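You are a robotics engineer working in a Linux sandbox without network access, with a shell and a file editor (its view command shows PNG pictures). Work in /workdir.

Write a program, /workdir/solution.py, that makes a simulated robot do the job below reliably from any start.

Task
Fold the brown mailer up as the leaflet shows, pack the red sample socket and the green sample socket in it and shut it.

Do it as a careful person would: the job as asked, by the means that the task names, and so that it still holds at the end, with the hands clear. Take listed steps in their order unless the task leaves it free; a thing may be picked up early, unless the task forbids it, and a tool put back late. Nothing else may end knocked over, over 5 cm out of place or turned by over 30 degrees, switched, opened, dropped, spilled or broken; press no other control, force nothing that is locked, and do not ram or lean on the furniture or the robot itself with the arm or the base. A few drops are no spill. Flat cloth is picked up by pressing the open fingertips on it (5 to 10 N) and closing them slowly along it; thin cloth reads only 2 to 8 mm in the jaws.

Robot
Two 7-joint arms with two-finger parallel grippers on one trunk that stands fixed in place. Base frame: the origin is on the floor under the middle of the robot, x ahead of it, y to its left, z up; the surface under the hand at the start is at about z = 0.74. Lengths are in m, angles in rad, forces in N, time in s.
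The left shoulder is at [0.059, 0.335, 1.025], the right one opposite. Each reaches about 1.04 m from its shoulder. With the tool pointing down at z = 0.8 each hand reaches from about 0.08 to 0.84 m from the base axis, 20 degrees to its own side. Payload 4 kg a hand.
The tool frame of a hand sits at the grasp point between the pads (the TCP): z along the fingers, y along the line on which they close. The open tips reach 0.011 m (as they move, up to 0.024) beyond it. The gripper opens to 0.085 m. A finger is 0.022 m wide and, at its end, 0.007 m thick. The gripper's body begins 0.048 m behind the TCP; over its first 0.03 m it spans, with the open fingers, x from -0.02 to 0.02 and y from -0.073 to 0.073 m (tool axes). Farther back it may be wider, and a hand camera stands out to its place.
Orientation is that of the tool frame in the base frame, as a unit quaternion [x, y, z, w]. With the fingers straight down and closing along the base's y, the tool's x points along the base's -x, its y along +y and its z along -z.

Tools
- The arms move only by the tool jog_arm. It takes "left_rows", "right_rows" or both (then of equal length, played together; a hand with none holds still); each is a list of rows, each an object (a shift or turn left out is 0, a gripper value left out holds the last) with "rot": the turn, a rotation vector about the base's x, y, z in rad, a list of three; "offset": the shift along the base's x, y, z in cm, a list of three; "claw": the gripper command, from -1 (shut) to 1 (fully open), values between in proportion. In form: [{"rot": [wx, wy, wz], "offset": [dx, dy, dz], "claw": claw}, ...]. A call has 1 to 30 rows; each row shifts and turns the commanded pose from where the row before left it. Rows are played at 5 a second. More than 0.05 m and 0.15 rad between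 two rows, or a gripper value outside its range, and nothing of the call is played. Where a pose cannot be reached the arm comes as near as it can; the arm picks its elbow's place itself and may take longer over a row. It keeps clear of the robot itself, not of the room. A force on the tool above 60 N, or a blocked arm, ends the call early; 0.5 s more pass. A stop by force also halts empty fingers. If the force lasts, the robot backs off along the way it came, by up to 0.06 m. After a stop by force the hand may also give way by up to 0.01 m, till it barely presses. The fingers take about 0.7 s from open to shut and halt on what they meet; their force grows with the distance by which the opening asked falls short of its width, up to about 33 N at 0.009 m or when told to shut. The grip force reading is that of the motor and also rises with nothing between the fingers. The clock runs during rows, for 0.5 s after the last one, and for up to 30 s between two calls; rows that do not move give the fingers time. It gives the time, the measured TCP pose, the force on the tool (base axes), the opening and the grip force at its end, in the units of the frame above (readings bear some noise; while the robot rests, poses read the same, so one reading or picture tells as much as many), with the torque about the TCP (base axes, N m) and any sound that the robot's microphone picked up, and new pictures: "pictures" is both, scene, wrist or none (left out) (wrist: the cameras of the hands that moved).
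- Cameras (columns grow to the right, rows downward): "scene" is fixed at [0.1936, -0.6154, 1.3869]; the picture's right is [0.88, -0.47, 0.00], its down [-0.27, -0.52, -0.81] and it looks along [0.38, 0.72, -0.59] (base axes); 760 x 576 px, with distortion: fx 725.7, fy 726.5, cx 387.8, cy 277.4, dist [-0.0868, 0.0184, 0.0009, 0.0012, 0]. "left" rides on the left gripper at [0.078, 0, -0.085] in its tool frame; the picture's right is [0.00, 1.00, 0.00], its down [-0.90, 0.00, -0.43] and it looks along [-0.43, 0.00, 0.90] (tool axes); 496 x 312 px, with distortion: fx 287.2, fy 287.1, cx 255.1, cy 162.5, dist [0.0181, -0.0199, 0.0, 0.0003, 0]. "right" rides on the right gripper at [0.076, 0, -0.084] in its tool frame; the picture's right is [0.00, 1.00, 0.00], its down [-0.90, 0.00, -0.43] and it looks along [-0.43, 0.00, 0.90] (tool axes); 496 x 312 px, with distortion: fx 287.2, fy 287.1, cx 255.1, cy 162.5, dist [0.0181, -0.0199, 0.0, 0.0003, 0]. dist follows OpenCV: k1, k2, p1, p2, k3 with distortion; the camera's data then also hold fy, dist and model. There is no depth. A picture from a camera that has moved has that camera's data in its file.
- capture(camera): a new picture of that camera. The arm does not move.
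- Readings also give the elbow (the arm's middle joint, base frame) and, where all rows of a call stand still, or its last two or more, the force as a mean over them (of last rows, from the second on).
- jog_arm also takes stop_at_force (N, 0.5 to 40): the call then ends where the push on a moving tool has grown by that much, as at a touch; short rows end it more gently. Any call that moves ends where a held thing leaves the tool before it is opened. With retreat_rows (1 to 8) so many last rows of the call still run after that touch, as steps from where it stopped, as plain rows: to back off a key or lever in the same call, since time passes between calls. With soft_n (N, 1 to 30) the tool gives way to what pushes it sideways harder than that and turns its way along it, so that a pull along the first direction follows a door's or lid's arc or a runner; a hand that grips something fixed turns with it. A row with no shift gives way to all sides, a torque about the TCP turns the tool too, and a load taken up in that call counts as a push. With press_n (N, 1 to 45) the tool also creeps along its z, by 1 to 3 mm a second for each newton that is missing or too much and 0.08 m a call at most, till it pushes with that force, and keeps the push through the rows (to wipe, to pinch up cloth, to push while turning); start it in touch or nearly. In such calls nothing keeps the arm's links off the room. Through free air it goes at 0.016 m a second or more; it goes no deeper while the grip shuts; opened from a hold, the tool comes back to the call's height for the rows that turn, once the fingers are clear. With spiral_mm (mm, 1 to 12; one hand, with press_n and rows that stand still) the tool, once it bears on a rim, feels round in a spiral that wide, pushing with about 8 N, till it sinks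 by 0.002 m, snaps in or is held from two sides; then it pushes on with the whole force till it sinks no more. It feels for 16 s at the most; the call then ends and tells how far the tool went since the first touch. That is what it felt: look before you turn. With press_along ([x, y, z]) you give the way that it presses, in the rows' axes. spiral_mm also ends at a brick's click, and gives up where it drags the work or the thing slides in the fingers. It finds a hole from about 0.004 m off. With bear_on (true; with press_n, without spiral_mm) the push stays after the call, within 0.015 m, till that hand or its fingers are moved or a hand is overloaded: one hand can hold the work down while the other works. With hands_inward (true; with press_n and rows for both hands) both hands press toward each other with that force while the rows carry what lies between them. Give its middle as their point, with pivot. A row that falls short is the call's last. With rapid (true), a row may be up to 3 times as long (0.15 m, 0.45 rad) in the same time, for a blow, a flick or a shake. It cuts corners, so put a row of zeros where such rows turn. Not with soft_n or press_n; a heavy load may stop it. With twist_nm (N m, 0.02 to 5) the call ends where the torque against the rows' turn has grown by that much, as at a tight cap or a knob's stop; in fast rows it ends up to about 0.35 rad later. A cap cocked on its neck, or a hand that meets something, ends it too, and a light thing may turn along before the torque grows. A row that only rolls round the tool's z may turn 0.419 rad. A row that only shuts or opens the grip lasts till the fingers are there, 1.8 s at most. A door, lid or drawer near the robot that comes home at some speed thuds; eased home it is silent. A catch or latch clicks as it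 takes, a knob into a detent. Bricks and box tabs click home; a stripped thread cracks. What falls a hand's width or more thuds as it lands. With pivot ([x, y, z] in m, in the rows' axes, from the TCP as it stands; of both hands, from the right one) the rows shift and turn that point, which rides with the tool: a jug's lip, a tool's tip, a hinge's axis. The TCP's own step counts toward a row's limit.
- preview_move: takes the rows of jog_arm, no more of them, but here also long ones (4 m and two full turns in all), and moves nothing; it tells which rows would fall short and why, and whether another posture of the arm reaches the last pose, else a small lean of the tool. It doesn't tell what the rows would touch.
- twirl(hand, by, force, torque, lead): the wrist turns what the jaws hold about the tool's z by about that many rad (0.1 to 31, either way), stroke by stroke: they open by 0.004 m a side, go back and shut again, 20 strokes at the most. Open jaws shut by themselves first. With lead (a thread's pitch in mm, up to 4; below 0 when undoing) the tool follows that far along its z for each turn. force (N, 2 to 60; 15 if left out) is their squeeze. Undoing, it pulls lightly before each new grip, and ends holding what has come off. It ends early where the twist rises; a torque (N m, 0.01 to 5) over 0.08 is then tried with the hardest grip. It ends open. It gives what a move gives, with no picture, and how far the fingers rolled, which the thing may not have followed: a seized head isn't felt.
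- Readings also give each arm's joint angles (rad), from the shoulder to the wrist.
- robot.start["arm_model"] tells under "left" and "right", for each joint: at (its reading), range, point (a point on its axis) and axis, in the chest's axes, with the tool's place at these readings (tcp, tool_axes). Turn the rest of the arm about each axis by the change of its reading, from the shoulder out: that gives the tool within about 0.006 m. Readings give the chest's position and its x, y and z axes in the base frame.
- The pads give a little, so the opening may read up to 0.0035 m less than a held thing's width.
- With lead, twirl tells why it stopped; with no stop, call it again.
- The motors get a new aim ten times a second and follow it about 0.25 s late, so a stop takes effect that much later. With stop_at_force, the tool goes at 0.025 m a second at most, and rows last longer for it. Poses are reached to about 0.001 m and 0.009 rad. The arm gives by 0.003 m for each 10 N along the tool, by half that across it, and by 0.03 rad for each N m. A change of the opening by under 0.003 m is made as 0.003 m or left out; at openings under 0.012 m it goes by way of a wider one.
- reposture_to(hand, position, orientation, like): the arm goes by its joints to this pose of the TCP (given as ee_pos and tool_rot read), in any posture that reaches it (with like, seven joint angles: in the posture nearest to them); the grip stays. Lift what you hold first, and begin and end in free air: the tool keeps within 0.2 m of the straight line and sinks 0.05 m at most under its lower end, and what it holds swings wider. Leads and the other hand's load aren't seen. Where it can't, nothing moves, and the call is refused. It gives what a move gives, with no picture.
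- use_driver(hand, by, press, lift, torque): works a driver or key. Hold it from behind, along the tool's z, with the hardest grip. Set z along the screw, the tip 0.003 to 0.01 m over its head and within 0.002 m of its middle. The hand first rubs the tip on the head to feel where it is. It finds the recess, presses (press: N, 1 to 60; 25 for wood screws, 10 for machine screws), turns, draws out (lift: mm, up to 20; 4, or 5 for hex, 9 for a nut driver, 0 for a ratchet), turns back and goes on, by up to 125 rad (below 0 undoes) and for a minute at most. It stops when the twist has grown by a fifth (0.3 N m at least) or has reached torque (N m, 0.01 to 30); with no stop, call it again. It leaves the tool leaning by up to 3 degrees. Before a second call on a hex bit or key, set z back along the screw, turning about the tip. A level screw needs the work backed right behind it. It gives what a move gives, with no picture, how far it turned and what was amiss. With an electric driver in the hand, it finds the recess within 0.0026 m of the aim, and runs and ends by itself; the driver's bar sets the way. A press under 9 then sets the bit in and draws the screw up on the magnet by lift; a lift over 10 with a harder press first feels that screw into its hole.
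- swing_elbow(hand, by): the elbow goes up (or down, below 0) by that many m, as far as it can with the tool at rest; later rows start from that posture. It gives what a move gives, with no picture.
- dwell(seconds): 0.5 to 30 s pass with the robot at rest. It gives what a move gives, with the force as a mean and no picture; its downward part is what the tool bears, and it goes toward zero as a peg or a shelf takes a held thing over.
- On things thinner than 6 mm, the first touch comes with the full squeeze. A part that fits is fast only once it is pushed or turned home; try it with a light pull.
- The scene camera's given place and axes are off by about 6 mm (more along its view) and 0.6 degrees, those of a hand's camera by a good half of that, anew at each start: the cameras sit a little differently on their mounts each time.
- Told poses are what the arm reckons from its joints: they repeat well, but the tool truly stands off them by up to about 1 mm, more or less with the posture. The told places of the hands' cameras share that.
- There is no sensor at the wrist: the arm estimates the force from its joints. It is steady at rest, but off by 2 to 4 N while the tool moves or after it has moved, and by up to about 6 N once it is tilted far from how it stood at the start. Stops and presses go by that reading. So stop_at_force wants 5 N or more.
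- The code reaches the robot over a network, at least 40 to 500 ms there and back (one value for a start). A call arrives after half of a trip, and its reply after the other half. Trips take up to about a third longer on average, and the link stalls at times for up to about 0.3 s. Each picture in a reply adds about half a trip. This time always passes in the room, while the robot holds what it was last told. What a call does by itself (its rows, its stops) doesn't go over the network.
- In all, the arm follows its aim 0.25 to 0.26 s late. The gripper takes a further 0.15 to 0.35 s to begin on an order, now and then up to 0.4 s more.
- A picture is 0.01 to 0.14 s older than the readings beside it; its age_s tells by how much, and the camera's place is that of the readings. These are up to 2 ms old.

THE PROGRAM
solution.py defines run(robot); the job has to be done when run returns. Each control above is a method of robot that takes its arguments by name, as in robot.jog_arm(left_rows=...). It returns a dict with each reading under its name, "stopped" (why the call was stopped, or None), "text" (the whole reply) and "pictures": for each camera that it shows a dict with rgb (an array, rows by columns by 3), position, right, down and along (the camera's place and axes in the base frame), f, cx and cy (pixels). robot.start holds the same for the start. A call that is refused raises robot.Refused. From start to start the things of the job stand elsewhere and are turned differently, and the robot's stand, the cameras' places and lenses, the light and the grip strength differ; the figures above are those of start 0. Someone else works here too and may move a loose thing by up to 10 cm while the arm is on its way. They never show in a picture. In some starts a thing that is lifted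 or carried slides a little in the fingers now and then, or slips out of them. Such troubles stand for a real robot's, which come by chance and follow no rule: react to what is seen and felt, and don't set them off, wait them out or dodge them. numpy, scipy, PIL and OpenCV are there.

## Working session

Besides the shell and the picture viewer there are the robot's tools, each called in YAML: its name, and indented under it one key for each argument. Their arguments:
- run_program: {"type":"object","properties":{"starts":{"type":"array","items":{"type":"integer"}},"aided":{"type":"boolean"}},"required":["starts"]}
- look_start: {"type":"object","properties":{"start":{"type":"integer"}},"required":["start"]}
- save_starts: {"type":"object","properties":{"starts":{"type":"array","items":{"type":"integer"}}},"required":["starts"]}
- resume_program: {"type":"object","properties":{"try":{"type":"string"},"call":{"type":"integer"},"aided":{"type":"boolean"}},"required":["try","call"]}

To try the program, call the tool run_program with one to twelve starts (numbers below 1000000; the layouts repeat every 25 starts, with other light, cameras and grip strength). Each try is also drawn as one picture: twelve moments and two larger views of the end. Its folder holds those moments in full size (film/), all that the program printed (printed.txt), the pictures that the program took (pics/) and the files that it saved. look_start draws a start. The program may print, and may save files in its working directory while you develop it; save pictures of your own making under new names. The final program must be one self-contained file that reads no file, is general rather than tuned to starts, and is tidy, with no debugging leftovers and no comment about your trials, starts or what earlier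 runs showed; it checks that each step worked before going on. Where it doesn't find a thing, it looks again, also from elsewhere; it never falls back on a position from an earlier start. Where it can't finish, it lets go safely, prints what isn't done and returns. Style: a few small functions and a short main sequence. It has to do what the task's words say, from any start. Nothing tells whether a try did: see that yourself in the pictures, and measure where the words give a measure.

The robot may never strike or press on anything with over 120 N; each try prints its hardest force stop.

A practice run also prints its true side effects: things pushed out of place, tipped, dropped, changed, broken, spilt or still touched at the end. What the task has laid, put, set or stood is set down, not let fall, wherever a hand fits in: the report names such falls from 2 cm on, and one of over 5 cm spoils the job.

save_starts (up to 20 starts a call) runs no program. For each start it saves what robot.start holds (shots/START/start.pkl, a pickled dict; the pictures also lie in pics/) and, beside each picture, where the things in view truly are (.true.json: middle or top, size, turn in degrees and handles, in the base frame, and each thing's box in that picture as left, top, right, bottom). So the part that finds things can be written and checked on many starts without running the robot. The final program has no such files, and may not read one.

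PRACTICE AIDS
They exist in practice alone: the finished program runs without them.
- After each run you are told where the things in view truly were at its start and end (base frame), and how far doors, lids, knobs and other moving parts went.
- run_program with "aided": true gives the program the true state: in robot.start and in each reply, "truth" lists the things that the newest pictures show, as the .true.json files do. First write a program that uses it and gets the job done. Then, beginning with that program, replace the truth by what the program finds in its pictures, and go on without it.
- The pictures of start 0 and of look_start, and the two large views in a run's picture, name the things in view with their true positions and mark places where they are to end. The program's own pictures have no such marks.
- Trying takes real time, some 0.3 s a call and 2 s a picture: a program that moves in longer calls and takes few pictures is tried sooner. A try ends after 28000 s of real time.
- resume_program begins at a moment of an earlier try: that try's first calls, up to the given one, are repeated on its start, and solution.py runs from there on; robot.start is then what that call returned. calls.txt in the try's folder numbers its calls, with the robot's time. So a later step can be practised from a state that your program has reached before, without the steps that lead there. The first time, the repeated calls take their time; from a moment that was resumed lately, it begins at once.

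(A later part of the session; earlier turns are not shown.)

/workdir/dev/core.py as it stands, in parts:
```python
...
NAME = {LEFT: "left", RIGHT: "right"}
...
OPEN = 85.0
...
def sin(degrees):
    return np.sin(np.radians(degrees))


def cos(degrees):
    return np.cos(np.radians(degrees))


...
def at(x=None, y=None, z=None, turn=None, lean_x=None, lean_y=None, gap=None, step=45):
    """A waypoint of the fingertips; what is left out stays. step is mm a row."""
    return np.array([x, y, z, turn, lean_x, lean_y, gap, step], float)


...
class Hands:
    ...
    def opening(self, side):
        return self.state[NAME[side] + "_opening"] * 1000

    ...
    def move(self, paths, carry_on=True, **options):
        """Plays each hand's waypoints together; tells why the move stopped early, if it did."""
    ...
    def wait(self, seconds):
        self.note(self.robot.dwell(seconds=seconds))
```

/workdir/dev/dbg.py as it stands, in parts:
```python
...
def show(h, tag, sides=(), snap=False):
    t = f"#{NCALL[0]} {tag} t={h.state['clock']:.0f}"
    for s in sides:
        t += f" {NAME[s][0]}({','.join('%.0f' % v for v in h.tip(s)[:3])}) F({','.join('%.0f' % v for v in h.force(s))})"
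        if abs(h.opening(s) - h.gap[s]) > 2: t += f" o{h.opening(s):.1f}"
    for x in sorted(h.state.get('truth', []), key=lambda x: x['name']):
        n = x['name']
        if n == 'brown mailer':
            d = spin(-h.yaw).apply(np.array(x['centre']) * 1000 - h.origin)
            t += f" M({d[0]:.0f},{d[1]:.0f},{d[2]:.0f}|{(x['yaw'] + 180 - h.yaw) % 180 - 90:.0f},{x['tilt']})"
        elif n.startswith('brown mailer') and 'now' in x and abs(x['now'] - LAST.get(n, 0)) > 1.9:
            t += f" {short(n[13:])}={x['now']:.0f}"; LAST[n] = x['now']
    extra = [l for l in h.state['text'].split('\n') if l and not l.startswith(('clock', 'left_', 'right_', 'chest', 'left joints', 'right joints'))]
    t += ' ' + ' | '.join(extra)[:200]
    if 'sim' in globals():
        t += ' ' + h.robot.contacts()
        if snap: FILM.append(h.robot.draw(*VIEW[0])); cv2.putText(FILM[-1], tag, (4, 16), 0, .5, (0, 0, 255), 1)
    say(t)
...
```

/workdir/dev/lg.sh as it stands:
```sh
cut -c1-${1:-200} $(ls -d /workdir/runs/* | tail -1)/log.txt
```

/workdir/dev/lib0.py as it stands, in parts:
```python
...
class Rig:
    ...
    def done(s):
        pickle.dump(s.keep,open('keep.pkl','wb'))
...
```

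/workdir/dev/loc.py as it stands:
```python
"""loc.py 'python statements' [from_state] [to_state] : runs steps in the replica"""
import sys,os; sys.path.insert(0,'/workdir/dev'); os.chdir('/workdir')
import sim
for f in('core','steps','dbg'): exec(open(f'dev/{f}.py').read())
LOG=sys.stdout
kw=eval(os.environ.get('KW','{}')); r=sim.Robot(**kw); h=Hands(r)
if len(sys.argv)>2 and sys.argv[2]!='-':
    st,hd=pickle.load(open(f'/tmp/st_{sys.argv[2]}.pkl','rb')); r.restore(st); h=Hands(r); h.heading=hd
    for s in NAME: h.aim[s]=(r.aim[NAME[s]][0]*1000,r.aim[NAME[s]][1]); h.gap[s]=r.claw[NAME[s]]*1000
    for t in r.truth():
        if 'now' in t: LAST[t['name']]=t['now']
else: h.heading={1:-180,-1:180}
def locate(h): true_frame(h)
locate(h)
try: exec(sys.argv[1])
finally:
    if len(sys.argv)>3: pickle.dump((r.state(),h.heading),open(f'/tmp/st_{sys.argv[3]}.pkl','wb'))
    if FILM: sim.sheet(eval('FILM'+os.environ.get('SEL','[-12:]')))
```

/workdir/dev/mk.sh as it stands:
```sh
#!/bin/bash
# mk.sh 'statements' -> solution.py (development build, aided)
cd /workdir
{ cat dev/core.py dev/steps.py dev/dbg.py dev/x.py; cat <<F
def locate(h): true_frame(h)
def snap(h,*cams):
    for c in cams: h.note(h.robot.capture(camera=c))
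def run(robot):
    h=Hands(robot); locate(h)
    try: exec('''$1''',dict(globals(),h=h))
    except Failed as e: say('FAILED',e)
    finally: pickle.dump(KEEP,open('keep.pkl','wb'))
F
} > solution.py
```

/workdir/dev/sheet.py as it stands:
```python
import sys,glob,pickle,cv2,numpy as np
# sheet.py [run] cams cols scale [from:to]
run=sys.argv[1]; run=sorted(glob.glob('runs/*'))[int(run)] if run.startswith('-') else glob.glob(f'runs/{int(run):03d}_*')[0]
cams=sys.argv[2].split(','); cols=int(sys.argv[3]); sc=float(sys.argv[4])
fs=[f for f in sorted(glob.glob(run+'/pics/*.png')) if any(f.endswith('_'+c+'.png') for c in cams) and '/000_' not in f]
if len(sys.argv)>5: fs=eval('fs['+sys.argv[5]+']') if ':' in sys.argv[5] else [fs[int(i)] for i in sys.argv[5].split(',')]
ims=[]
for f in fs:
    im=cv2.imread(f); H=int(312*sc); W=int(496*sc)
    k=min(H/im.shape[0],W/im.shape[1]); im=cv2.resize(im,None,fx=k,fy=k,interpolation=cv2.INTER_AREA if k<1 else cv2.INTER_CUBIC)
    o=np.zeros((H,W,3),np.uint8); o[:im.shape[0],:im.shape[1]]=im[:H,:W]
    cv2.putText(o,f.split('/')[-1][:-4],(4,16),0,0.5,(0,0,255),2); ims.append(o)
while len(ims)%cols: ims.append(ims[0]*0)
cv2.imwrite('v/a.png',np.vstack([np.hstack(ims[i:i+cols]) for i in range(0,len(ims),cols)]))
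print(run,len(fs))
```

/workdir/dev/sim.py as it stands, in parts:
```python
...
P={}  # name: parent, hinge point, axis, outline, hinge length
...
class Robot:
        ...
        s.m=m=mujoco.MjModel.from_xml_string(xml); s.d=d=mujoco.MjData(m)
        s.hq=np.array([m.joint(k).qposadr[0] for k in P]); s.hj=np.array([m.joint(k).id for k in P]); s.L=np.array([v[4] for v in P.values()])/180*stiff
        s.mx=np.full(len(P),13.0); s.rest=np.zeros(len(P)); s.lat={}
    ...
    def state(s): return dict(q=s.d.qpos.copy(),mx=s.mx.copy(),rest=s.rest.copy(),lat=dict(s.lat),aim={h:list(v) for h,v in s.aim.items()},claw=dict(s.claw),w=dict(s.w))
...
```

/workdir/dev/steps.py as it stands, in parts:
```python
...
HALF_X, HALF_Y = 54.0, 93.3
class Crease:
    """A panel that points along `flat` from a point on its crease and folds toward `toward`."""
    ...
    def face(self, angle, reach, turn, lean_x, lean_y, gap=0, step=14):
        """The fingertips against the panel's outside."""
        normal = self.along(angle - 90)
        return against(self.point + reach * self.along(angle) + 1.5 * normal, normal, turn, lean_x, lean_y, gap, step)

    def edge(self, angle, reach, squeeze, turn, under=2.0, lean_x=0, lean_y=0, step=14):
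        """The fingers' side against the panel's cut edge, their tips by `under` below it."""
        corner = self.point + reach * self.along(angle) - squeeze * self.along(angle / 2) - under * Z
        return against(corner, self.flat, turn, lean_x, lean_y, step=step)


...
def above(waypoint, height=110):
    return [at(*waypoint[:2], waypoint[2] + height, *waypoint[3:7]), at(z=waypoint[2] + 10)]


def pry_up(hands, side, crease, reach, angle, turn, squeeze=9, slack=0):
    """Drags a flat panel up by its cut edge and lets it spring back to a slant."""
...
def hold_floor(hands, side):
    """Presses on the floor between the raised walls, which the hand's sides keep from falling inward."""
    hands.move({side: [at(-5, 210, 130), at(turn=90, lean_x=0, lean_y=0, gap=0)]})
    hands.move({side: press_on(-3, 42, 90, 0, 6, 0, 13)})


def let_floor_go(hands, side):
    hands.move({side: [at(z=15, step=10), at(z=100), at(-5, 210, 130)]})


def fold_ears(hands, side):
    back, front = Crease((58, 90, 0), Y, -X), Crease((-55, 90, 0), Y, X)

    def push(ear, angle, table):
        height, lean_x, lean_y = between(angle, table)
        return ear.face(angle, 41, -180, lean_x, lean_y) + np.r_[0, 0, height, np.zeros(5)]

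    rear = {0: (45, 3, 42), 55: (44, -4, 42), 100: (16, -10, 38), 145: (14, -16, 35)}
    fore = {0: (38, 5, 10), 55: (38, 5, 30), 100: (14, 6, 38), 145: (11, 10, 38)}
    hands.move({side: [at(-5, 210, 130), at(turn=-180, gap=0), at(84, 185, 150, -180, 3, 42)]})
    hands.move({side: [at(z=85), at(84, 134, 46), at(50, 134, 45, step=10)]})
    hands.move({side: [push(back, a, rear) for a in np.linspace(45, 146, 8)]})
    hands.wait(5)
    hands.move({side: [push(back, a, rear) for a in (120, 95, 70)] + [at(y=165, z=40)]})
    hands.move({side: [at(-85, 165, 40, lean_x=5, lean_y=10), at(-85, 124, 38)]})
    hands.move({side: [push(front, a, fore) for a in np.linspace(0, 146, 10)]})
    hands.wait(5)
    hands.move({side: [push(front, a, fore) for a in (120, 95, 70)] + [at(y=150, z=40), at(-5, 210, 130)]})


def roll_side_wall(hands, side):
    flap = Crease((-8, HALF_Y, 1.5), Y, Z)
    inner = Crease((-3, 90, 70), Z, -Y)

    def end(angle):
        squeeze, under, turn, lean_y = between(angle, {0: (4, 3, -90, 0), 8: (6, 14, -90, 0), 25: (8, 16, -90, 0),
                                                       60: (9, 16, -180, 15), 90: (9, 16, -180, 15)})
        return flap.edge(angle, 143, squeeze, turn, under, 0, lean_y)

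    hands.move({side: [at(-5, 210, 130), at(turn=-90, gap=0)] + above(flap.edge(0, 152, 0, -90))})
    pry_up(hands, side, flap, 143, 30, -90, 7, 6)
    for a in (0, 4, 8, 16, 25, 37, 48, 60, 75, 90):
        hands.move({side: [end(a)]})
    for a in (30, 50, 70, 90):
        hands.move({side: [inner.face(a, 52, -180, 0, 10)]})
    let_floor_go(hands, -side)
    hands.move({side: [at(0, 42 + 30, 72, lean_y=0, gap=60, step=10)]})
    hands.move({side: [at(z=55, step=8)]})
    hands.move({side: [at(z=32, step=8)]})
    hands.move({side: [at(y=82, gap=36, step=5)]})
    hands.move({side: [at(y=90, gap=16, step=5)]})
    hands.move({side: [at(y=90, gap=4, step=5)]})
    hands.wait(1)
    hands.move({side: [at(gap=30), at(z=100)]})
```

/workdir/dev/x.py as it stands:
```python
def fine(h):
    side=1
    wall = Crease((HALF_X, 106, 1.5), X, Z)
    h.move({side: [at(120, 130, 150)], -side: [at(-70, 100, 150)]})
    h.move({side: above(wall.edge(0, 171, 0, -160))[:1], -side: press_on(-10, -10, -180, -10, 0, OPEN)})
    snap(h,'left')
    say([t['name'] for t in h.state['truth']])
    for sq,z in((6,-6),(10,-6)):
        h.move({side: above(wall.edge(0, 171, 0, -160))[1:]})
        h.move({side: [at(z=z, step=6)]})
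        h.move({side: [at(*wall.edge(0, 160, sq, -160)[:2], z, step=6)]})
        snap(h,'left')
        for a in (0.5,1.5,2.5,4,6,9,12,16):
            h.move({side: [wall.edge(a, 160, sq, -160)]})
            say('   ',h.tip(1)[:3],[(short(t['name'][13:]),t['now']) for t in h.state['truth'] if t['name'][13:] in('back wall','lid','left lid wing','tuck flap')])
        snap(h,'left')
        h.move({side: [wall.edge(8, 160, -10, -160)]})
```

```bash
cd /workdir && python3 - <<'E'
s=open('dev/steps.py').read()
a=s.index('def roll_side_wall')
s=s[:a]+'''def roll_side_wall(hands, side):
    flap = Crease((-8, HALF_Y, 1.5), Y, Z)
    lying = Crease((-8, 167, 1.5), Y, Z)
    standing = Crease((-3, 90, 72), Z, -Y)
    hands.move({side: [at(-5, 210, 130), at(turn=-90, gap=0)] + above(flap.edge(0, 152, 0, -90))})
    pry_up(hands, side, flap, 143, 30, -90, 7, 6)
    hands.move({side: [lying.edge(a, 70, 4, -90, under, step=7) for a, under in ((3, 3), (14, 15), (30, 15), (45, 17), (60, 25))]})
    hands.move({side: [flap.face(12, 92, -90, 0, 10)]})
    for a, turn, lean_y in ((30, -90, 10), (50, -120, 12), (70, -160, 18), (87, -180, 25), (102, -180, 30)):
        hands.move({side: [flap.face(a, 90, turn, 0, lean_y)]})
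    for a in (55, 75, 95):
        hands.move({side: [standing.face(a, 42, -180, 0, 35)]})
    let_floor_go(hands, -side)
    hands.move({side: [at(0, 48 + 27, 70, lean_y=0, gap=54, step=10)]})
    hands.move({side: [at(z=55, step=8)]})
    hands.move({side: [at(z=34, step=8)]})
    hands.move({side: [at(y=82, gap=36, step=5)]})
    hands.move({side: [at(y=90, gap=16, step=5)]})
    hands.move({side: [at(y=90, gap=4, step=5)]})
    hands.wait(1)
    hands.move({side: [at(gap=30), at(z=100)]})
'''
s=s.replace("at(50, 134, 45, step=10)]})","at(48, 134, 45, lean_x=-8, step=10)]})").replace("55: (44, -4, 42)","55: (44, -10, 42)").replace("{0: (45, 3, 42)","{0: (45, -8, 42)")
open('dev/steps.py','w').write(s)
E
SEL="[4:-3]" python3 dev/loc.py "VIEW[0]=(180,10,.7,(0,.08,.07)); hold_floor(h,-1); roll_side_wall(h,1)" e2 s1 | cut -c1-260
```

```text
#2 floor t=9 r(-5,210,130) F(0,-0,0) M(0,-0,1|-0,0)  
#3 floor t=12 r(-3,38,4) F(0,1,41) M(0,0,1|-0,0)  
#4 side_wal t=18 l(-8,256,10) F(0,0,0) M(0,0,1|-0,0)  
#5 p t=20 l(-8,248,0) F(0,13,18) M(0,0,1|-0,0)  
#6 p t=24 l(-8,218,68) F(-0,4,1) M(-0,-0,1|0,0) Linner=36 Louter=8 Lwalltop=12  
#7 p t=26 l(-8,257,2) F(0,0,0) M(-0,-0,1|0,0) Linner=14 Louter=0 Lwalltop=-0  
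#8 side_wal t=29 l(-8,212,36) F(-0,4,3) M(-0,-0,1|0,0) Linner=53 Lwalltop=10  L.aplate>Linner:2N L.bplate>Linner:2N
#9 side_wal t=30 l(-8,199,23) F(2,9,18) M(-0,-0,1|0,0) Linner=66 Lwalltop=2  L.aplate>Linner:3N L.bplate>Linner:3N L.aknuckle>Linner:10N L.bknuckle>Linner:10N L.coupler~Linner:6 L.link~Linner:1
#10 side_wal t=31 l(-8,184,43) F(-0,2,-1) M(-0,-0,1|0,0) Linner=60 Louter=12 Lwalltop=8  L.aplate>Linner:3N L.aknuckle>Linner:4N L.bplate>Linner:3N L.bknuckle>Linner:3N L.link~Linner:2 L.coupler~Linner:6
#11 side_wal t=32 l(-8,167,67) F(2,3,1) M(-0,-0,1|0,0) Louter=31  L.bplate>Linner:3N L.knuckle~Linner:0 L.coupler~Linner:6 L.link~Linner:2
#12 side_wal t=34 l(-0,136,83) F(-2,3,2) M(-0,-0,1|0,0) Louter=53  L.bplate>Linner:3N L.knuckle~Linner:5
#13 side_wal t=36 l(-8,106,90) F(-1,2,3) M(-0,-0,1|0,0) Linner=68 Louter=64  
#14 side_wal t=37 l(-9,82,89) F(4,1,6) M(-0,-0,1|0,0) Lfe=87 Louter=79  
#15 side_wal t=38 l(-3,57,98) F(-2,1,2) M(-0,-0,1|0,0) Lbe=89 Lfe=89 Linner=60 Louter=88  
#16 side_wal t=38 l(-3,45,89) F(-2,1,3) M(-0,-0,1|0,0) Linner=72 Louter=90  
#17 side_wal t=39 l(-3,42,75) F(2,-0,3) M(-0,-0,1|0,0) Linner=90  L.aplate>Linner:2N
#18 loor_go t=42 r(-5,210,130) F(0,-0,0) M(-0,-0,1|0,0) Linner=95 Louter=86  L.aplate>Linner:3N
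#19 side_wal t=43 l(-0,75,71) F(-2,-0,3) M(1,43,1|-1,0) Lbe=85 Lfe=85 Linner=106 Louter=70  L.aplate>Linner:2N
#20 side_wal t=44 l(-0,75,59) F(-4,-1,13) M(2,64,1|-1,0) back=89 Lbe=143 Lfe=89 Louter=88  L.box~lid:0 L.box~tuckflap:0
#21 side_wal t=45 l(0,75,54) F(-1,0,2) M(3,69,1|-0,0) back=79 Lbe=88 Linner=108 Louter=86 force 60 N L.box>lid:1N L.box~tuckflap:0
#22 side_wal t=46 l(0,82,54) F(-1,-0,2) M(3,69,1|-0,0) Lfe=87 Louter=78  L.aplate>Linner:2N
#23 side_wal t=47 l(0,90,54) F(0,0,0) M(3,69,1|-0,0) Lbe=86 Lfe=83 Linner=62 Louter=51 Lwalltop=0  L.aplate>Linner:1N
#24 side_wal t=48 l(0,90,54) F(0,0,0) M(3,69,1|-0,0)  
#25 wait t=49 M(3,69,1|-0,0)  
#26 side_wal t=50 l(0,90,99) F(0,0,0) M(3,69,1|-0,0)  
```

```bash
cd /workdir && python3 - <<'E'
s=open('dev/steps.py').read()
a=s.index('    hands.move({side: [flap.face(12, 92')
s=s[:a]+'''    hands.move({side: [flap.face(14, 95, -90, 0, 15)]})
    for a, turn, lean_y, gap in ((28, -100, 15, 0), (42, -135, 15, 0), (58, -180, 18, 0), (72, -180, 22, 25), (87, -180, 25, 50), (102, -180, 25, 50)):
        hands.move({side: [flap.face(a, 92, turn, 0, lean_y, gap)]})
    for a in (55, 75, 95):
        hands.move({side: [standing.face(a, 42, -180, 0, 22, 50)]})
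    hands.move({side: [at(0, 74, 48, lean_y=18, step=8)]})
    hands.move({side: [at(0, 76, 35, lean_y=12, gap=44, step=8)]})
    hands.move({side: [at(y=82, z=33, lean_y=6, gap=30, step=5)]})
    hands.move({side: [at(y=89, lean_y=0, gap=16, step=5)]})
    hands.move({side: [at(y=90, gap=4, step=5)]})
    hands.wait(1)
    hands.move({side: [at(gap=30), at(z=100), at(-5, 210, 130)]})
'''
open('dev/steps.py','w').write(s)
E
SEL="[10:-2]" python3 dev/loc.py "VIEW[0]=(180,10,.7,(0,.04,.07)); hold_floor(h,-1); roll_side_wall(h,1)" e2 s1 | cut -c1-260 | tail -19
```

```text
#7 p t=26 l(-8,257,2) F(0,0,0) M(-0,-0,1|0,0) Linner=14 Louter=0 Lwalltop=-0  
#8 side_wal t=29 l(-8,212,36) F(-0,4,3) M(-0,-0,1|0,0) Linner=53 Lwalltop=10  L.aplate>Linner:2N L.bplate>Linner:2N
#9 side_wal t=30 l(-8,199,22) F(0,5,5) M(-0,-0,1|0,0) Linner=57 Lwalltop=8  L.aplate>Linner:2N L.bplate>Linner:2N L.aknuckle>Linner:3N L.bknuckle>Linner:3N L.link~Linner:2 L.coupler~Linner:6
#10 side_wal t=31 l(-8,188,40) F(1,4,0) M(-0,-0,1|0,0) Linner=55 Louter=11  L.bplate>Linner:4N L.bknuckle>Linner:3N L.link~Linner:2 L.knuckle~Linner:0 L.coupler~Linner:6
#11 side_wal t=32 l(-5,177,59) F(2,3,1) M(-0,-0,1|0,0) Louter=27  L.bplate>Linner:4N L.bknuckle>Linner:1N L.link~Linner:2 L.knuckle~Linner:0 L.coupler~Linner:6
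#12 side_wal t=34 l(-8,151,77) F(2,3,1) M(-0,-0,1|0,0) Linner=58 Louter=40  L.bplate>Linner:4N L.link~Linner:4 L.knuckle~Linner:0 L.coupler~Linner:6
#13 side_wal t=35 l(-8,142,82) F(-2,3,2) M(-0,-0,1|0,0) Linner=55 Louter=55  L.bplate>Linner:3N
#14 side_wal t=36 l(-8,129,81) F(-2,2,3) M(-0,-0,1|0,0) Lfe=85 Louter=71  
#15 side_wal t=37 l(-8,104,80) F(2,1,3) M(-0,-0,1|0,0) Lbe=89 Lfe=89 Linner=51 Louter=88  
#16 side_wal t=38 l(-3,76,90) F(-1,0,2) M(-0,-0,1|0,0) Linner=57  
#17 side_wal t=39 l(-3,42,90) F(-3,4,8) M(-0,-1,1|0,0) back=65 front=66 Lbe=117 Lfe=118 Linner=48 Louter=102  L~R:2 bknuckle/box
#18 side_wal t=40 l(-3,20,83) F(3,3,4) M(-0,-1,1|0,0) back=46 front=48 Lbe=138 Lfe=138 Linner=42 Louter=118 Lwalltop=5  L~R:-18 bknuckle/box
#19 side_wal t=42 l(-4,41,83) F(4,0,9) M(-0,-0,1|0,0) back=66 front=67 Lbe=108 Lfe=109 Linner=54 Louter=98 Lwalltop=46 force 60 N L.aplate>Ltop:26N L~R:-18 bknuckle/box
#20 side_wal t=43 l(-4,51,77) F(-3,0,7) o47.1 M(-1,0,1|0,0) back=71 front=71 Lbe=89 Lfe=89 Louter=88 Lwalltop=67 force 60 N L.aplate>Ltop:9N L.aplate>Linner:41N L~R:-2 bknuckle/box
#21 side_wal t=46 l(-4,72,36) F(-3,-13,13) o27.1 M(-1,15,1|-0,0) back=78 front=80 Linner=98 Lwalltop=77  L.aplate>Linner:43N L.aknuckle>Ltop:23N L~R:5 L.knuckle~Louter:2 L.knuckle~Linner:1 L.link~Ltop:3 L.link~Linner:4 bcoupler/box
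#22 side_wal t=47 l(-4,81,32) F(4,-15,4) o13.8 M(-1,15,1|-0,0) Linner=92 Lwalltop=89  A click. L.aknuckle>Ltop:16N L.aplate>Linner:26N L.link~Ltop:3 L.knuckle~Louter:2 L.knuckle~Linner:1 L~R:7 L.link~Linner:4 L.link~Louter:8 R.coupler~lid:8 bcoupler/box
#23 side_wal t=48 l(-4,87,32) F(3,-6,4) M(-1,15,1|-0,0)  L.aknuckle>Ltop:6N L.aplate>Linner:6N L.link~Ltop:3 L.link~Linner:3 L.knuckle~Linner:1 L~R:11 L.knuckle~Louter:2 R.coupler~lid:7 L.link~Louter:8 R.driver~lid:8 bcoupler/box
#24 wait t=49 M(-1,15,1|-0,0) back=81  L.aknuckle>Ltop:6N L.aplate>Linner:5N L.link~Louter:8 L.link~Ltop:3 L.link~Linner:3 L.knuckle~Linner:1 R.driver~lid:6 R.coupler~lid:5 R.coupler~Rlidwing:7 L~R:14 L.knuckle~Louter:2 R.driver~Rlidwing:8 bcoupler/box
#25 side_wal t=51 l(-5,210,128) F(0,0,0) M(-1,20,1|0,0)  L.aknuckle>Ltop:9N L.aplate>Linner:27N L.link~Louter:8 L.link~Ltop:3 L.link~Linner:3 L.knuckle~Louter:2 L.knuckle~Linner:1 R.driver~lid:5 R.driver~Rlidwing:5 R.coupler~lid:4 R.coupler~Rlidwing:4 L~R:1 bc
```

```bash
cd /workdir && python3 - <<'E'
s=open('dev/steps.py').read()
a=s.index('    for a, turn, lean_y, gap in ((28')
s=s[:a]+'''    for a, turn, lean_y in ((28, -100, 15), (42, -135, 15), (58, -180, 18)):
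        hands.move({side: [flap.face(a, 92, turn, 0, lean_y)]})

    def inner_finger(y, z, lean_y, gap):
        return at(-3, y + gap / 2 * cos(lean_y), z - gap / 2 * sin(lean_y), -180, 0, lean_y, gap, step=8)

    for row in ((125, 90, 22, 25), (100, 94, 25, 50), (75, 98, 25, 50), (57, 90, 25, 50), (50, 75, 22, 50), (52, 55, 18, 50),
                (58, 40, 12, 44), (70, 35, 6, 30), (80, 34, 0, 18), (87, 34, 0, 5)):
        hands.move({side: [inner_finger(*row)]})
    hands.wait(1)
    hands.move({side: [at(gap=30), at(z=100), at(-5, 210, 130)]})
'''
open('dev/steps.py','w').write(s)
E
SEL="[10:-2]" python3 dev/loc.py "VIEW[0]=(180,10,.7,(0,.04,.07)); hold_floor(h,-1); roll_side_wall(h,1)" e2 s1 | cut -c1-260 | tail -14
```

```text
#11 side_wal t=32 l(-5,177,59) F(2,3,1) M(-0,-0,1|0,0) Louter=27  L.bplate>Linner:4N L.bknuckle>Linner:1N L.link~Linner:2 L.knuckle~Linner:0 L.coupler~Linner:6
#12 side_wal t=34 l(-8,151,77) F(2,3,1) M(-0,-0,1|0,0) Linner=58 Louter=40  L.bplate>Linner:4N L.link~Linner:4 L.knuckle~Linner:0 L.coupler~Linner:6
#13 side_wal t=35 l(-3,138,86) F(-2,2,2) M(-0,-0,1|0,0) Linner=51 Louter=59  L.bplate>Linner:3N
#14 side_wal t=36 l(-3,123,84) F(2,2,2) M(-0,-0,1|0,0) Lfe=86 Louter=74  
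#15 side_wal t=38 l(-3,98,88) F(-1,1,2) M(-0,-0,1|0,0) Lbe=89 Lfe=89 Louter=86 Lwalltop=6  
#16 side_wal t=39 l(-3,80,80) F(2,2,3) M(-0,-0,1|0,0) Lbe=94 Lfe=94 Linner=59 Louter=91 Lwalltop=9  
#17 side_wal t=40 l(-3,73,67) F(-2,1,3) M(-0,-0,1|0,0) Lbe=91 Lfe=91 Linner=83  
#18 side_wal t=41 l(-3,75,48) F(-1,-0,3) M(-0,-0,1|0,0) Linner=111 Louter=87  
#19 side_wal t=42 l(-3,78,36) F(-2,-2,2) M(-0,-0,1|0,0) Linner=129  L~R:28 bcoupler/box
#20 side_wal t=43 l(-3,81,34) F(-2,-7,1) M(-0,-0,1|0,0) Linner=137 Louter=90 Lwalltop=13  R.coupler~lid:8 L~R:20 bcoupler/box
#21 side_wal t=43 l(-3,85,34) F(2,-8,-2) M(-0,-0,1|0,0) Linner=131 Lwalltop=33  L.link~Louter:5 L.knuckle~Louter:4 L.knuckle~Ltop:3 L~R:14 L.link~Ltop:5 L.link~Linner:7 L.knuckle~Linner:6 R.coupler~lid:8 bcoupler/box
#22 side_wal t=44 l(-3,90,33) F(-1,1,-1) o9.6 M(-0,-0,1|0,0) back=81 Linner=91 Lwalltop=90  A click. L.link~Louter:6 L.link~Ltop:5 L.link~Linner:5 L.knuckle~Louter:4 L.knuckle~Ltop:3 L.knuckle~Linner:3 R.coupler~lid:6 L~R:18 R.driver~lid:7 bcoupler/box
#23 wait t=45 M(-0,-0,1|0,0)  L.link~Louter:6 L.link~Ltop:6 L.knuckle~Louter:4 L.knuckle~Ltop:4 L.link~Linner:6 L.knuckle~Linner:4 R.driver~lid:6 R.coupler~lid:5 L~R:20 bcoupler/box
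#24 side_wal t=47 l(-5,210,130) F(0,0,0) M(-0,-0,1|0,0)  L.link~Louter:6 L.link~Ltop:6 L.knuckle~Louter:4 L.knuckle~Ltop:4 L.link~Linner:6 L.knuckle~Linner:4 R.driver~lid:5 R.coupler~lid:4 L~R:17 bcoupler/box
```

```bash
cd /workdir && sed -i 's/press_on(-3, 42, 90, 0, 6, 0, 13)/press_on(-3, 46, 90, 0, 11, 0, 13)/' dev/steps.py && python3 - <<'E'
s=open('dev/dbg.py').read()
s=s.replace("""        if abs(h.opening(s) - h.gap[s]) > 2:""","""        if 'sim' not in globals(): t += ' j%.0f,%.0f' % tuple(np.degrees(h.state[NAME[s] + '_joint angles'][5:]))
        if abs(h.opening(s) - h.gap[s]) > 2:""")
open('dev/dbg.py','w').write(s)
E
dev/mk.sh 'hold_floor(h,-1); snap(h,"scene"); roll_side_wall(h,1); snap(h,"scene","left","right"); let_floor_go(h,-1); hold_floor(h,1); locate(h); roll_side_wall(h,-1); snap(h,"right"); let_floor_go(h,1); snap(h,"scene","left")'
```

```text
(no output)
```

resume_program:
  try: "022_start0"
  call: 42
  aided: true

```text
start 0: the program ran to its end; ended at 235 s after 57 calls; force stops 1, the hardest at 60 N; side effects: none; picture: runs/023_start0/film.png
truly, at the start (base frame, m): brown mailer middle [0.39, 0.028, 0.741], turned -89.0 degrees; red sample socket middle [0.523, 0.255, 0.768], turned -69.0 degrees; brown mailer inside top [0.394, 0.028, 0.743], turned -89.0 degrees; green sample socket middle [0.615, -0.22, 0.768], turned -145.0 degrees; socket lid middle [0.526, 0.257, 0.794], turned to -0.0 degrees (shut 0.0, open 115.0); brown mailer left back ear middle [0.475, 0.143, 0.741], turned to 0.0 degrees (shut 90.0, open 0.0); brown mailer left inner wall middle [0.387, 0.231, 0.741], turned to 0.0 degrees (shut 90.0, open 0.0); brown mailer left wall top middle [0.387, 0.193, 0.741], turned to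 0.0 degrees (shut 90.0, open 0.0); brown mailer left lid wing middle [0.564, 0.138, 0.741], turned to 0.0 degrees (shut 90.0, open 0.0); brown mailer left outer wall middle [0.388, 0.156, 0.741], turned to -0.0 degrees (shut 90.0, open 0.0); yellow plug middle [0.444, 0.392, 0.746], turned 90.0 degrees; brown mailer right wall top middle [0.393, -0.138, 0.741], turned to 0.0 degrees (shut 90.0, open 0.0); brown mailer right inner wall middle [0.393, -0.175, 0.741], turned to 0.0 degrees (shut 90.0, open 0.0); brown mailer right outer wall middle [0.392, -0.1, 0.741], turned to -0.0 degrees (shut 90.0, open 0.0); brown mailer right back ear middle [0.479, -0.085, 0.741], turned to 0.0 degrees (shut 90.0, open 0.0); green plug middle [0.392, 0.392, 0.746], turned 90.0 degrees
truly, at the end (base frame, m): brown mailer middle [0.395, 0.019, 0.741], turned -88.0 degrees; red sample socket middle [0.523, 0.255, 0.768], turned -69.0 degrees; brown mailer inside top [0.399, 0.019, 0.743], turned -88.0 degrees; green sample socket middle [0.615, -0.22, 0.768], turned -145.0 degrees; brown mailer right inner wall middle [0.4, -0.174, 0.766], turned to 39.3 degrees (shut 90.0, open 0.0); brown mailer right lid wing middle [0.486, -0.086, 0.858], turned to 0.1 degrees (shut 90.0, open 0.0); brown mailer left lid wing middle [0.48, 0.129, 0.858], turned to 1.3 degrees (shut 90.0, open 0.0); brown mailer left inner wall middle [0.39, 0.222, 0.742], turned to -0.0 degrees (shut 90.0, open 0.0); brown mailer right wall top middle [0.399, -0.147, 0.742], turned to 4.8 degrees (shut 90.0, open 0.0); brown mailer left wall top middle [0.391, 0.185, 0.742], turned to 0.0 degrees (shut 90.0, open 0.0); brown mailer right front ear middle [0.336, -0.096, 0.774], turned to -0.9 degrees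 (shut 90.0, open 0.0); brown mailer right back ear middle [0.44, -0.077, 0.78], turned to 72.4 degrees (shut 90.0, open 0.0); brown mailer left front ear middle [0.354, 0.111, 0.779], turned to 82.4 degrees (shut 90.0, open 0.0); brown mailer right outer wall middle [0.398, -0.109, 0.742], turned to 0.0 degrees (shut 90.0, open 0.0); brown mailer left back ear middle [0.434, 0.112, 0.78], turned to 84.8 degrees (shut 90.0, open 0.0); brown mailer left outer wall middle [0.392, 0.147, 0.742], turned to 0.1 degrees (shut 90.0, open 0.0)
truly, parts that move: socket lid turns from 0 (shut) to 115 (open) degrees: -0 at the start, -0 to -0 on the way, -0 at the end; brown mailer left back ear turns from 90 (shut) to 0 (open) degrees: 0 at the start, -1.2 to 146.4 on the way, 84.8 at the end; brown mailer left inner wall turns from 90 (shut) to 0 (open) degrees: 0 at the start, 0 to 0 on the way, -0 at the end; brown mailer left wall top turns from 90 (shut) to 0 (open) degrees: 0 at the start, 0 to 0.1 on the way, 0 at the end; brown mailer left lid wing turns from 90 (shut) to 0 (open) degrees: 0 at the start, 0 to 7.2 on the way, 1.3 at the end; brown mailer left outer wall turns from 90 (shut) to 0 (open) degrees: -0 at the start, -0 to 0.2 on the way, 0.1 at the end; brown mailer right wall top turns from 90 (shut) to 0 (open) degrees: 0 at the start, -0.7 to 18.7 on the way, 4.8 at the end; brown mailer right inner wall turns from 90 (shut) to 0 (open) degrees: 0 at the start, 0 to 75.3 on the way, 39.3 at the end
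```

```bash
cd /workdir; dev/lg.sh 200; python3 dev/sheet.py -1 scene,left,right 3 1.2 -7:
```

```text
#2 floor t=135 r(-3,210,130) F(-0,-1,1) j46,-108 M(-0,-1,1|0,0) back=73 front=77 Lbe=85 Lfe=85 lid=2 Rbe=72 
#3 floor t=137 r(-1,40,98) F(1,1,2) j39,-113 M(0,0,1|0,0) stops so far: 1, the hardest at 60 N | stopped in row 6 (right hand): the force on the tool passed its limit at 60 N (the readings are from af
#5 side_wal t=142 l(-8,256,9) F(1,1,-1) j24,40 M(0,0,1|0,0) stops so far: 1, the hardest at 60 N
#6 p t=144 l(-7,245,-0) F(0,8,17) j23,36 M(-0,-3,2|1,0) stops so far: 1, the hardest at 60 N
#7 p t=148 l(-7,215,67) F(-0,-1,-0) j36,42 M(1,-9,1|1,0) stops so far: 1, the hardest at 60 N
#8 p t=151 l(-8,257,1) F(0,0,1) j23,38 M(1,-9,1|1,0) stops so far: 1, the hardest at 60 N
#9 side_wal t=154 l(-7,208,35) F(-2,0,0) j30,37 M(1,-9,1|1,0) stops so far: 1, the hardest at 60 N
#10 side_wal t=154 l(-7,195,20) F(-1,0,1) j19,50 M(1,-9,1|1,0) stops so far: 1, the hardest at 60 N
#11 side_wal t=156 l(-8,186,41) F(1,-1,-1) j24,56 M(1,-9,1|1,0) stops so far: 1, the hardest at 60 N
#12 side_wal t=157 l(-4,174,59) F(-1,0,-0) j32,80 M(1,-9,1|1,0) stops so far: 1, the hardest at 60 N
#13 side_wal t=159 l(-8,149,76) F(-0,-0,0) j39,112 M(1,-9,1|1,0) stops so far: 1, the hardest at 60 N
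#14 side_wal t=160 l(-2,136,85) F(0,-1,1) j39,114 M(1,-9,1|1,0) stops so far: 1, the hardest at 60 N
#15 side_wal t=162 l(-3,122,83) F(0,0,-1) j35,114 M(1,-9,1|1,0) stops so far: 1, the hardest at 60 N
#16 side_wal t=163 l(-3,97,87) F(2,0,-0) j35,109 M(1,-9,1|1,0) stops so far: 1, the hardest at 60 N
#17 side_wal t=164 l(-3,79,79) F(-1,-0,-1) j32,106 M(1,-9,1|1,0) stops so far: 1, the hardest at 60 N
#18 side_wal t=166 l(-2,73,65) F(-1,-0,0) j32,103 M(1,-9,1|1,0) stops so far: 1, the hardest at 60 N
#19 side_wal t=167 l(-2,75,47) F(-0,-1,-1) j33,99 M(1,-9,1|1,0) stops so far: 1, the hardest at 60 N
#20 side_wal t=168 l(-2,79,35) F(-1,-1,-0) j37,96 M(1,-9,1|1,0) stops so far: 1, the hardest at 60 N
#21 side_wal t=170 l(-2,84,33) F(1,-1,0) j43,95 M(1,-9,1|1,0) stops so far: 1, the hardest at 60 N
#22 side_wal t=171 l(-2,88,34) F(-1,-0,-1) j50,94 M(1,-9,1|1,0) stops so far: 1, the hardest at 60 N
#23 side_wal t=172 l(-2,89,34) F(-0,-0,-1) j50,94 M(1,-9,1|1,0) Lfe=82 stops so far: 1, the hardest at 60 N
#24 wait t=174 M(1,-9,1|1,0) stops so far: 1, the hardest at 60 N
#25 side_wal t=176 l(-4,209,130) F(0,-1,-1) j59,116 M(1,-9,1|1,0) stops so far: 1, the hardest at 60 N
#29 loor_go t=180 r(-5,210,130) F(1,0,-0) j43,-88 M(1,-9,1|1,0) stops so far: 1, the hardest at 60 N
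#31 floor t=188 l(-5,209,130) F(-2,-2,-1) j44,-108 M(1,-9,1|1,0) stops so far: 1, the hardest at 60 N
#32 floor t=191 l(-2,38,4) F(-4,4,28) j19,-116 M(1,-9,1|1,0) stops so far: 1, the hardest at 60 N
#33 side_wal t=197 r(-9,256,9) F(0,-0,1) j25,49 M(0,0,1|0,0) stops so far: 1, the hardest at 60 N
#34 p t=199 r(-7,247,-1) F(0,12,16) j23,46 M(0,0,1|0,0) stops so far: 1, the hardest at 60 N
#35 p t=203 r(-8,216,67) F(1,-1,-1) j36,49 M(0,1,1|0,0) Rinner=9 stops so far: 1, the hardest at 60 N
#36 p t=205 r(-8,257,1) F(1,-1,2) j23,49 M(0,0,1|0,0) stops so far: 1, the hardest at 60 N
#37 side_wal t=208 r(-8,210,34) F(1,1,1) j31,46 M(0,0,1|0,0) Rinner=45 Router=2 Rwalltop=16 stops so far: 1, the hardest at 60 N
#38 side_wal t=209 r(-9,198,23) F(-2,5,9) j20,60 M(0,0,1|0,0) Rinner=56 Router=-0 Rwalltop=10 stops so far: 1, the hardest at 60 N
#39 side_wal t=210 r(-9,187,40) F(0,2,-2) j23,65 M(0,0,1|0,0) Rinner=58 Router=3 Rwalltop=19 stops so far: 1, the hardest at 60 N
#40 side_wal t=212 r(-5,175,59) F(-0,1,-1) j30,87 M(0,0,1|0,0) Rinner=75 stops so far: 1, the hardest at 60 N
#41 side_wal t=214 r(-9,149,76) F(-0,-1,0) j36,118 M(0,0,1|0,0) Rinner=39 Router=0 Rwalltop=5 stops so far: 1, the hardest at 60 N
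#42 side_wal t=215 r(-4,137,84) F(1,0,0) j35,120 M(0,0,1|0,0) stops so far: 1, the hardest at 60 N
#43 side_wal t=217 r(-4,123,83) F(1,-1,0) j32,120 M(0,0,1|0,0) stops so far: 1, the hardest at 60 N
#44 side_wal t=218 r(-4,98,86) F(1,0,-0) j31,117 M(0,0,1|0,0) stops so far: 1, the hardest at 60 N
#45 side_wal t=219 r(-3,80,78) F(0,-1,-0) j29,114 M(0,0,1|0,0) stops so far: 1, the hardest at 60 N
#46 side_wal t=220 r(-4,73,64) F(-0,-1,-0) j29,111 M(0,0,1|0,0) stops so far: 1, the hardest at 60 N
#47 side_wal t=221 r(-4,76,46) F(-1,0,-1) j30,108 M(0,0,1|0,0) stops so far: 1, the hardest at 60 N
#48 side_wal t=223 r(-3,80,35) F(1,1,0) j34,105 M(0,0,1|0,0) stops so far: 1, the hardest at 60 N
#49 side_wal t=224 r(-3,85,32) F(-0,-0,-1) j41,103 M(0,0,1|0,0) stops so far: 1, the hardest at 60 N
#50 side_wal t=225 r(-4,89,33) F(1,1,-0) j47,101 M(0,0,1|0,0) stops so far: 1, the hardest at 60 N
#51 side_wal t=226 r(-4,89,33) F(1,1,0) j47,101 M(0,0,1|0,0) stops so far: 1, the hardest at 60 N
#52 wait t=228 M(0,0,1|0,0) stops so far: 1, the hardest at 60 N
#53 side_wal t=231 r(-5,210,128) F(-0,-1,1) j55,122 M(0,0,1|0,0) stops so far: 1, the hardest at 60 N
#55 loor_go t=235 l(-5,209,130) F(-1,-0,2) j41,-91 M(0,0,1|0,0) stops so far: 1, the hardest at 60 N
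runs/023_start0 7
```

View /workdir/v/a.png

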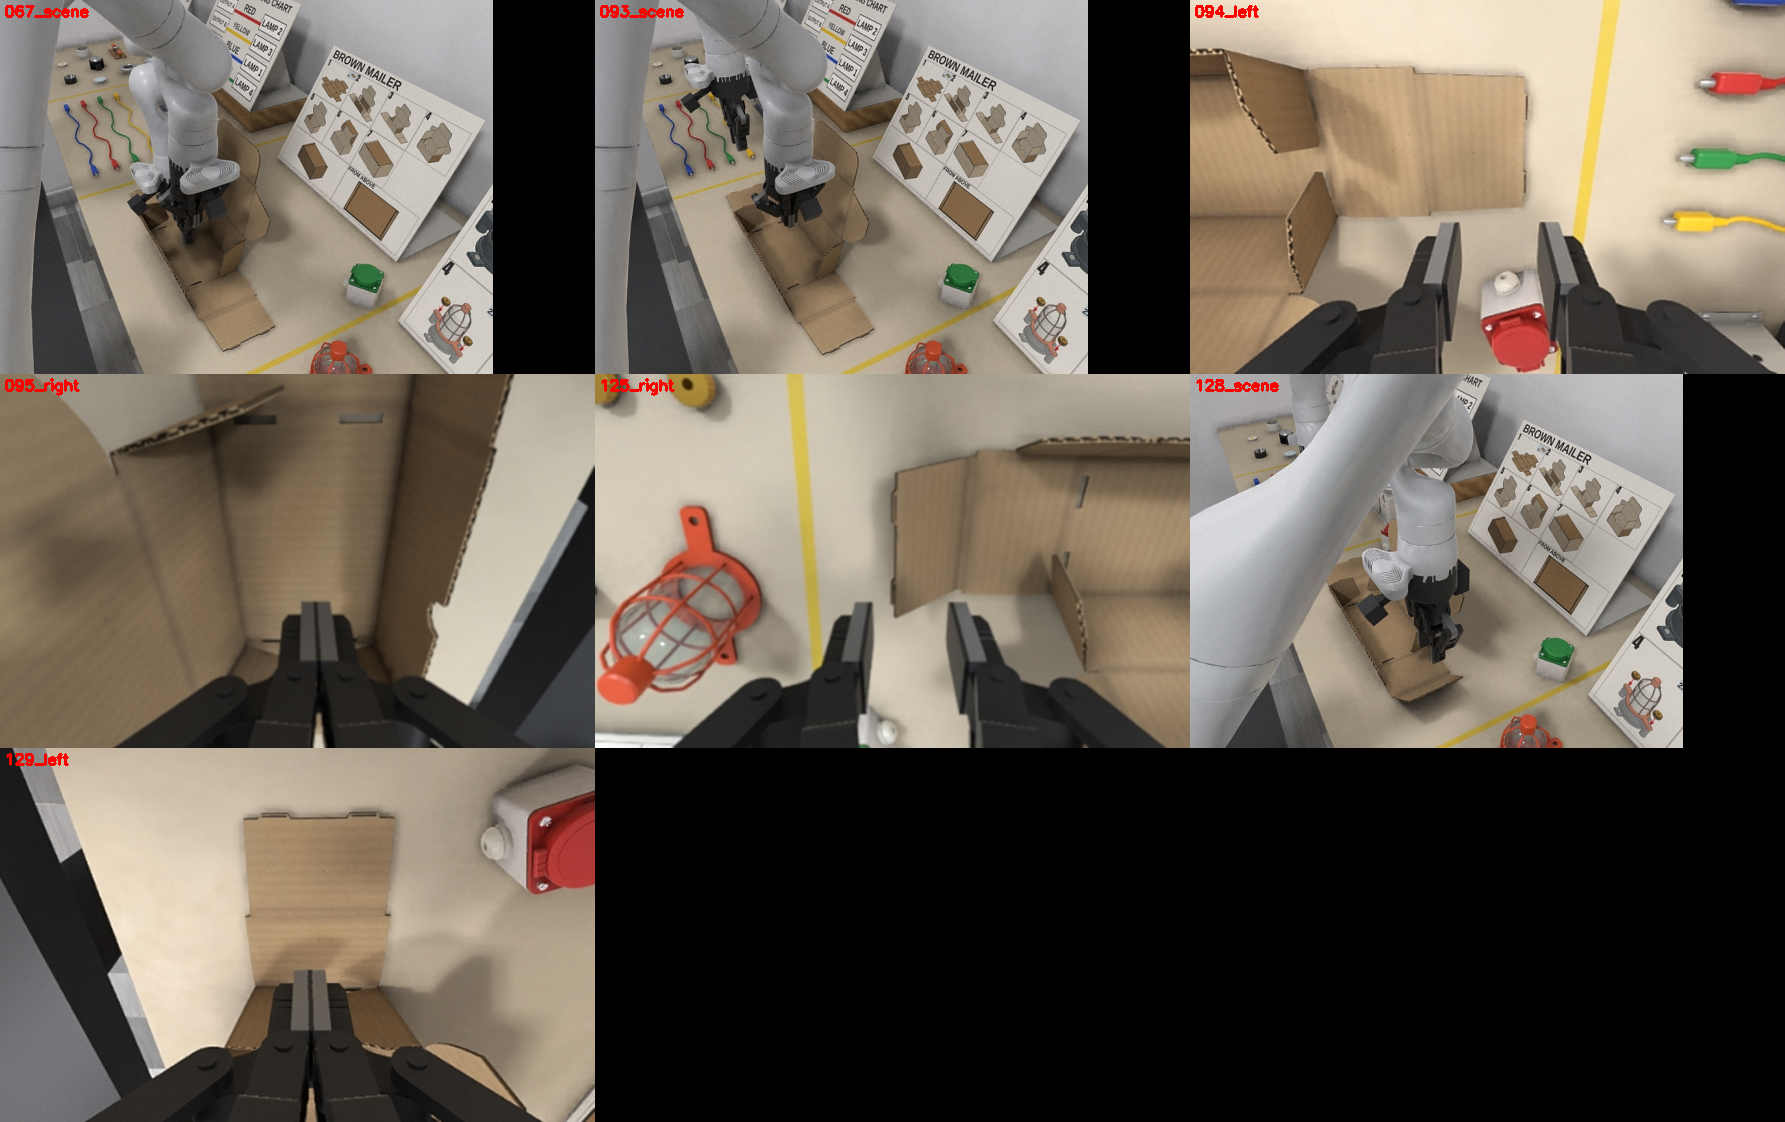

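```bash
cd /workdir && tail -3 runs/022_start0/calls.txt | cut -c1-150
python3 - <<'E'
s=open('dev/sim.py').read()
s=s.replace("s.L=np.array([v[4] for v in P.values()])/180*stiff","s.L=np.array([v[4]*(.25 if 'top' in k or 'inner' in k else 1) for k,v in P.items()])/180*stiff")
open('dev/sim.py','w').write(s)
s=open('dev/dbg.py').read()
s=s.replace("('clock', 'left_',","('clock', 'stops so far', 'left_',")
open('dev/dbg.py','w').write(s)
s=open('dev/steps.py').read()
a=s.index('def roll_side_wall')
s=s[:a]+'''def outer_finger(y, z, lean_y, gap, step=12):
    """The waypoint that puts the outer fingertip's inner edge at y, z across the side wall."""
    return at(-3, y - gap / 2 * cos(lean_y), z + gap / 2 * sin(lean_y), -180, 0, lean_y, gap, step)


def raise_side_wall(hands, side):
    """Stands the inner wall up, takes it between the fingers and lifts the outer wall by it."""
    def edge(angle, squeeze, under, gap=OPEN, step=9):
        return outer_finger(168 + (68.5 - squeeze) * cos(angle), 1.5 + 68.5 * sin(angle) - under, 6, gap, step)

    hands.move({side: [at(-5, 210, 130), at(turn=-180, gap=OPEN)] + above(edge(0, -9, 0))})
    hands.move({side: [edge(0, -9, 6.5, step=6), edge(0, 6, 6.5, step=5)]})
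    hands.move({side: [edge(6, 6, 2, step=2), edge(20, 6, 2, step=4), edge(42, 5, 2, step=6)]})
    hands.move({side: [edge(25, -4, 2), edge(10, -10, 2), edge(0, -10, 0)]})
    hands.move({side: [edge(0, 4, 1, step=5), edge(14, 4, 8, step=5), edge(30, 4, 10), edge(45, 4, 12),
                       edge(65, 0, 25, 60), edge(80, 0, 30, 30)]})
    hands.move({side: [at(y=168, z=40, lean_y=0, gap=14, step=8), at(gap=0), at(), at(), at()]})
    hands.move({side: [at(y=HALF_Y + 75 * cos(a), z=40 + 73 * sin(a), step=10) for a in (15, 30, 45, 60, 75, 92)]})
    hands.wait(3)
    hands.move({side: [at(y=105, z=110, step=10), at(y=125, z=105, gap=30, step=10), at(y=150, z=125, gap=64), at(y=170, z=165)]})


def tuck_side_wall(hands, side):
    """One finger pushes the outer wall upright while the other rolls the inner wall over and in."""
    hands.move({side: [outer_finger(230, 130, 25, 64, 30), outer_finger(215, 70, 40, 64, 20)]})
    for row in ((165, 34, 40, 64), (140, 38, 40, 64), (115, 45, 40, 64), (98, 48, 40, 64), (97, 44, 30, 58), (97, 40, 18, 50),
                (97, 33, 10, 42), (97, 33, 4, 30), (96, 34, 0, 18), (93, 34, 0, 5)):
        hands.move({side: [outer_finger(*row, step=8)]})
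    hands.wait(1)
    hands.move({side: [at(gap=30), at(z=100), at(-5, 210, 130)]})
'''
open('dev/steps.py','w').write(s)
E
SEL="[4:-6]" python3 dev/loc.py "VIEW[0]=(180,10,.7,(0,.08,.07)); hold_floor(h,-1); raise_side_wall(h,1); tuck_side_wall(h,1)" e2 s1 | cut -c1-260 | tail -23
```

```text
49 150.2 s jog_arm
50 150.2 s capture
51 150.3 s capture
#3 floor t=12 r(-3,40,5) F(-0,3,41) M(0,0,1|-0,0)  
#5 _side_wa t=20 l(-3,203,16) F(0,0,0) M(0,0,1|-0,0)  
#6 _side_wa t=22 l(-3,193,4) F(-0,9,12) M(0,0,1|-0,0)  
#7 _side_wa t=26 l(-3,176,51) F(-0,6,4) M(0,-0,1|0,0) Linner=38 Lwalltop=5  
#8 _side_wa t=28 l(-3,204,6) F(0,0,0) M(0,0,1|-0,0) Linner=15 Lwalltop=-0  
#9 _side_wa t=31 l(-3,165,41) F(0,1,0) M(0,0,1|-0,0) Linner=68 Lwalltop=9  
#10 _side_wa t=33 l(-3,169,40) F(-0,1,0) o3.0 M(0,0,1|-0,0) Linner=81  
#11 _side_wa t=36 l(-3,93,113) F(-1,4,1) o2.9 M(0,0,1|-0,0) Lbe=90 Lfe=90 Linner=3 Louter=90 Lwalltop=-3  
#12 wait t=39 M(0,0,1|-0,0)  
#13 _side_wa t=41 l(-3,170,165) F(0,0,0) M(0,0,1|-0,0) Lbe=85 Lfe=83 Linner=43 Louter=51 Lwalltop=-0  
#14 side_wal t=43 l(-3,190,91) F(0,0,0) M(0,0,1|-0,0)  
#15 side_wal t=45 l(-3,141,55) F(-1,1,2) M(0,0,1|-0,0) Linner=89 Louter=56 Lwalltop=9  
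#16 side_wal t=46 l(-3,116,59) F(0,0,0) M(0,0,1|-0,0) Linner=94 Louter=65  
#17 side_wal t=48 l(-3,91,66) F(-1,0,-0) M(0,0,1|-0,0)  
#18 side_wal t=49 l(-3,74,68) F(1,2,-0) M(0,0,1|-0,0) Lbe=88 Lfe=88 Linner=78 Louter=85 Lwalltop=5  
#19 side_wal t=50 l(-3,73,59) F(2,2,0) M(0,0,1|-0,0) Linner=93 Lwalltop=7  
#20 side_wal t=51 l(-3,75,48) F(2,2,0) M(0,0,1|-0,0) Linner=112  
#21 side_wal t=52 l(-3,76,37) F(1,-1,1) M(0,0,1|-0,0) Linner=126 Louter=88 Lwalltop=10  R.coupler~lid:8
#22 side_wal t=52 l(-3,81,34) F(-1,-1,1) M(0,0,1|-0,0) Linner=133 Louter=90 Lwalltop=17  L.knuckle~Louter:7 L.knuckle~Ltop:7 R.coupler~lid:8 L~R:27 bcoupler/box
#23 side_wal t=53 l(-3,86,34) F(1,-2,-0) M(0,0,1|-0,0) Linner=126 Lwalltop=39  L.link~Louter:6 L.link~Linner:7 L.knuckle~Louter:4 L.knuckle~Ltop:3 L.knuckle~Linner:7 R.coupler~lid:8 L~R:25 L.link~Ltop:5 bcoupler/box
#24 side_wal t=54 l(-3,91,33) F(-1,1,-1) o9.6 M(-0,1,1|-0,0) back=82 Linner=90 Lwalltop=90  A click. L.link~Louter:6 L.link~Ltop:5 L.knuckle~Louter:4 L.knuckle~Ltop:4 L.link~Linner:4 L.knuckle~Linner:3 R.coupler~lid:5 L~R:30 R.coupler~front:7 R.driver~lid:6 bc
#25 wait t=55 M(-0,1,1|-0,0)  L.link~Louter:6 L.link~Ltop:6 L.knuckle~Louter:4 L.knuckle~Ltop:4 L.link~Linner:6 L.knuckle~Linner:4 R.coupler~front:7 R.driver~lid:5 R.coupler~lid:4
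#26 side_wal t=57 l(-5,210,130) F(0,0,0) M(-0,1,1|-0,0)  L.link~Louter:6 L.link~Ltop:6 L.knuckle~Louter:4 L.knuckle~Ltop:4 L.link~Linner:6 L.knuckle~Linner:4 R.coupler~front:7 R.driver~lid:4 R.coupler~lid:3 L~R:29 bcoupler/box
```

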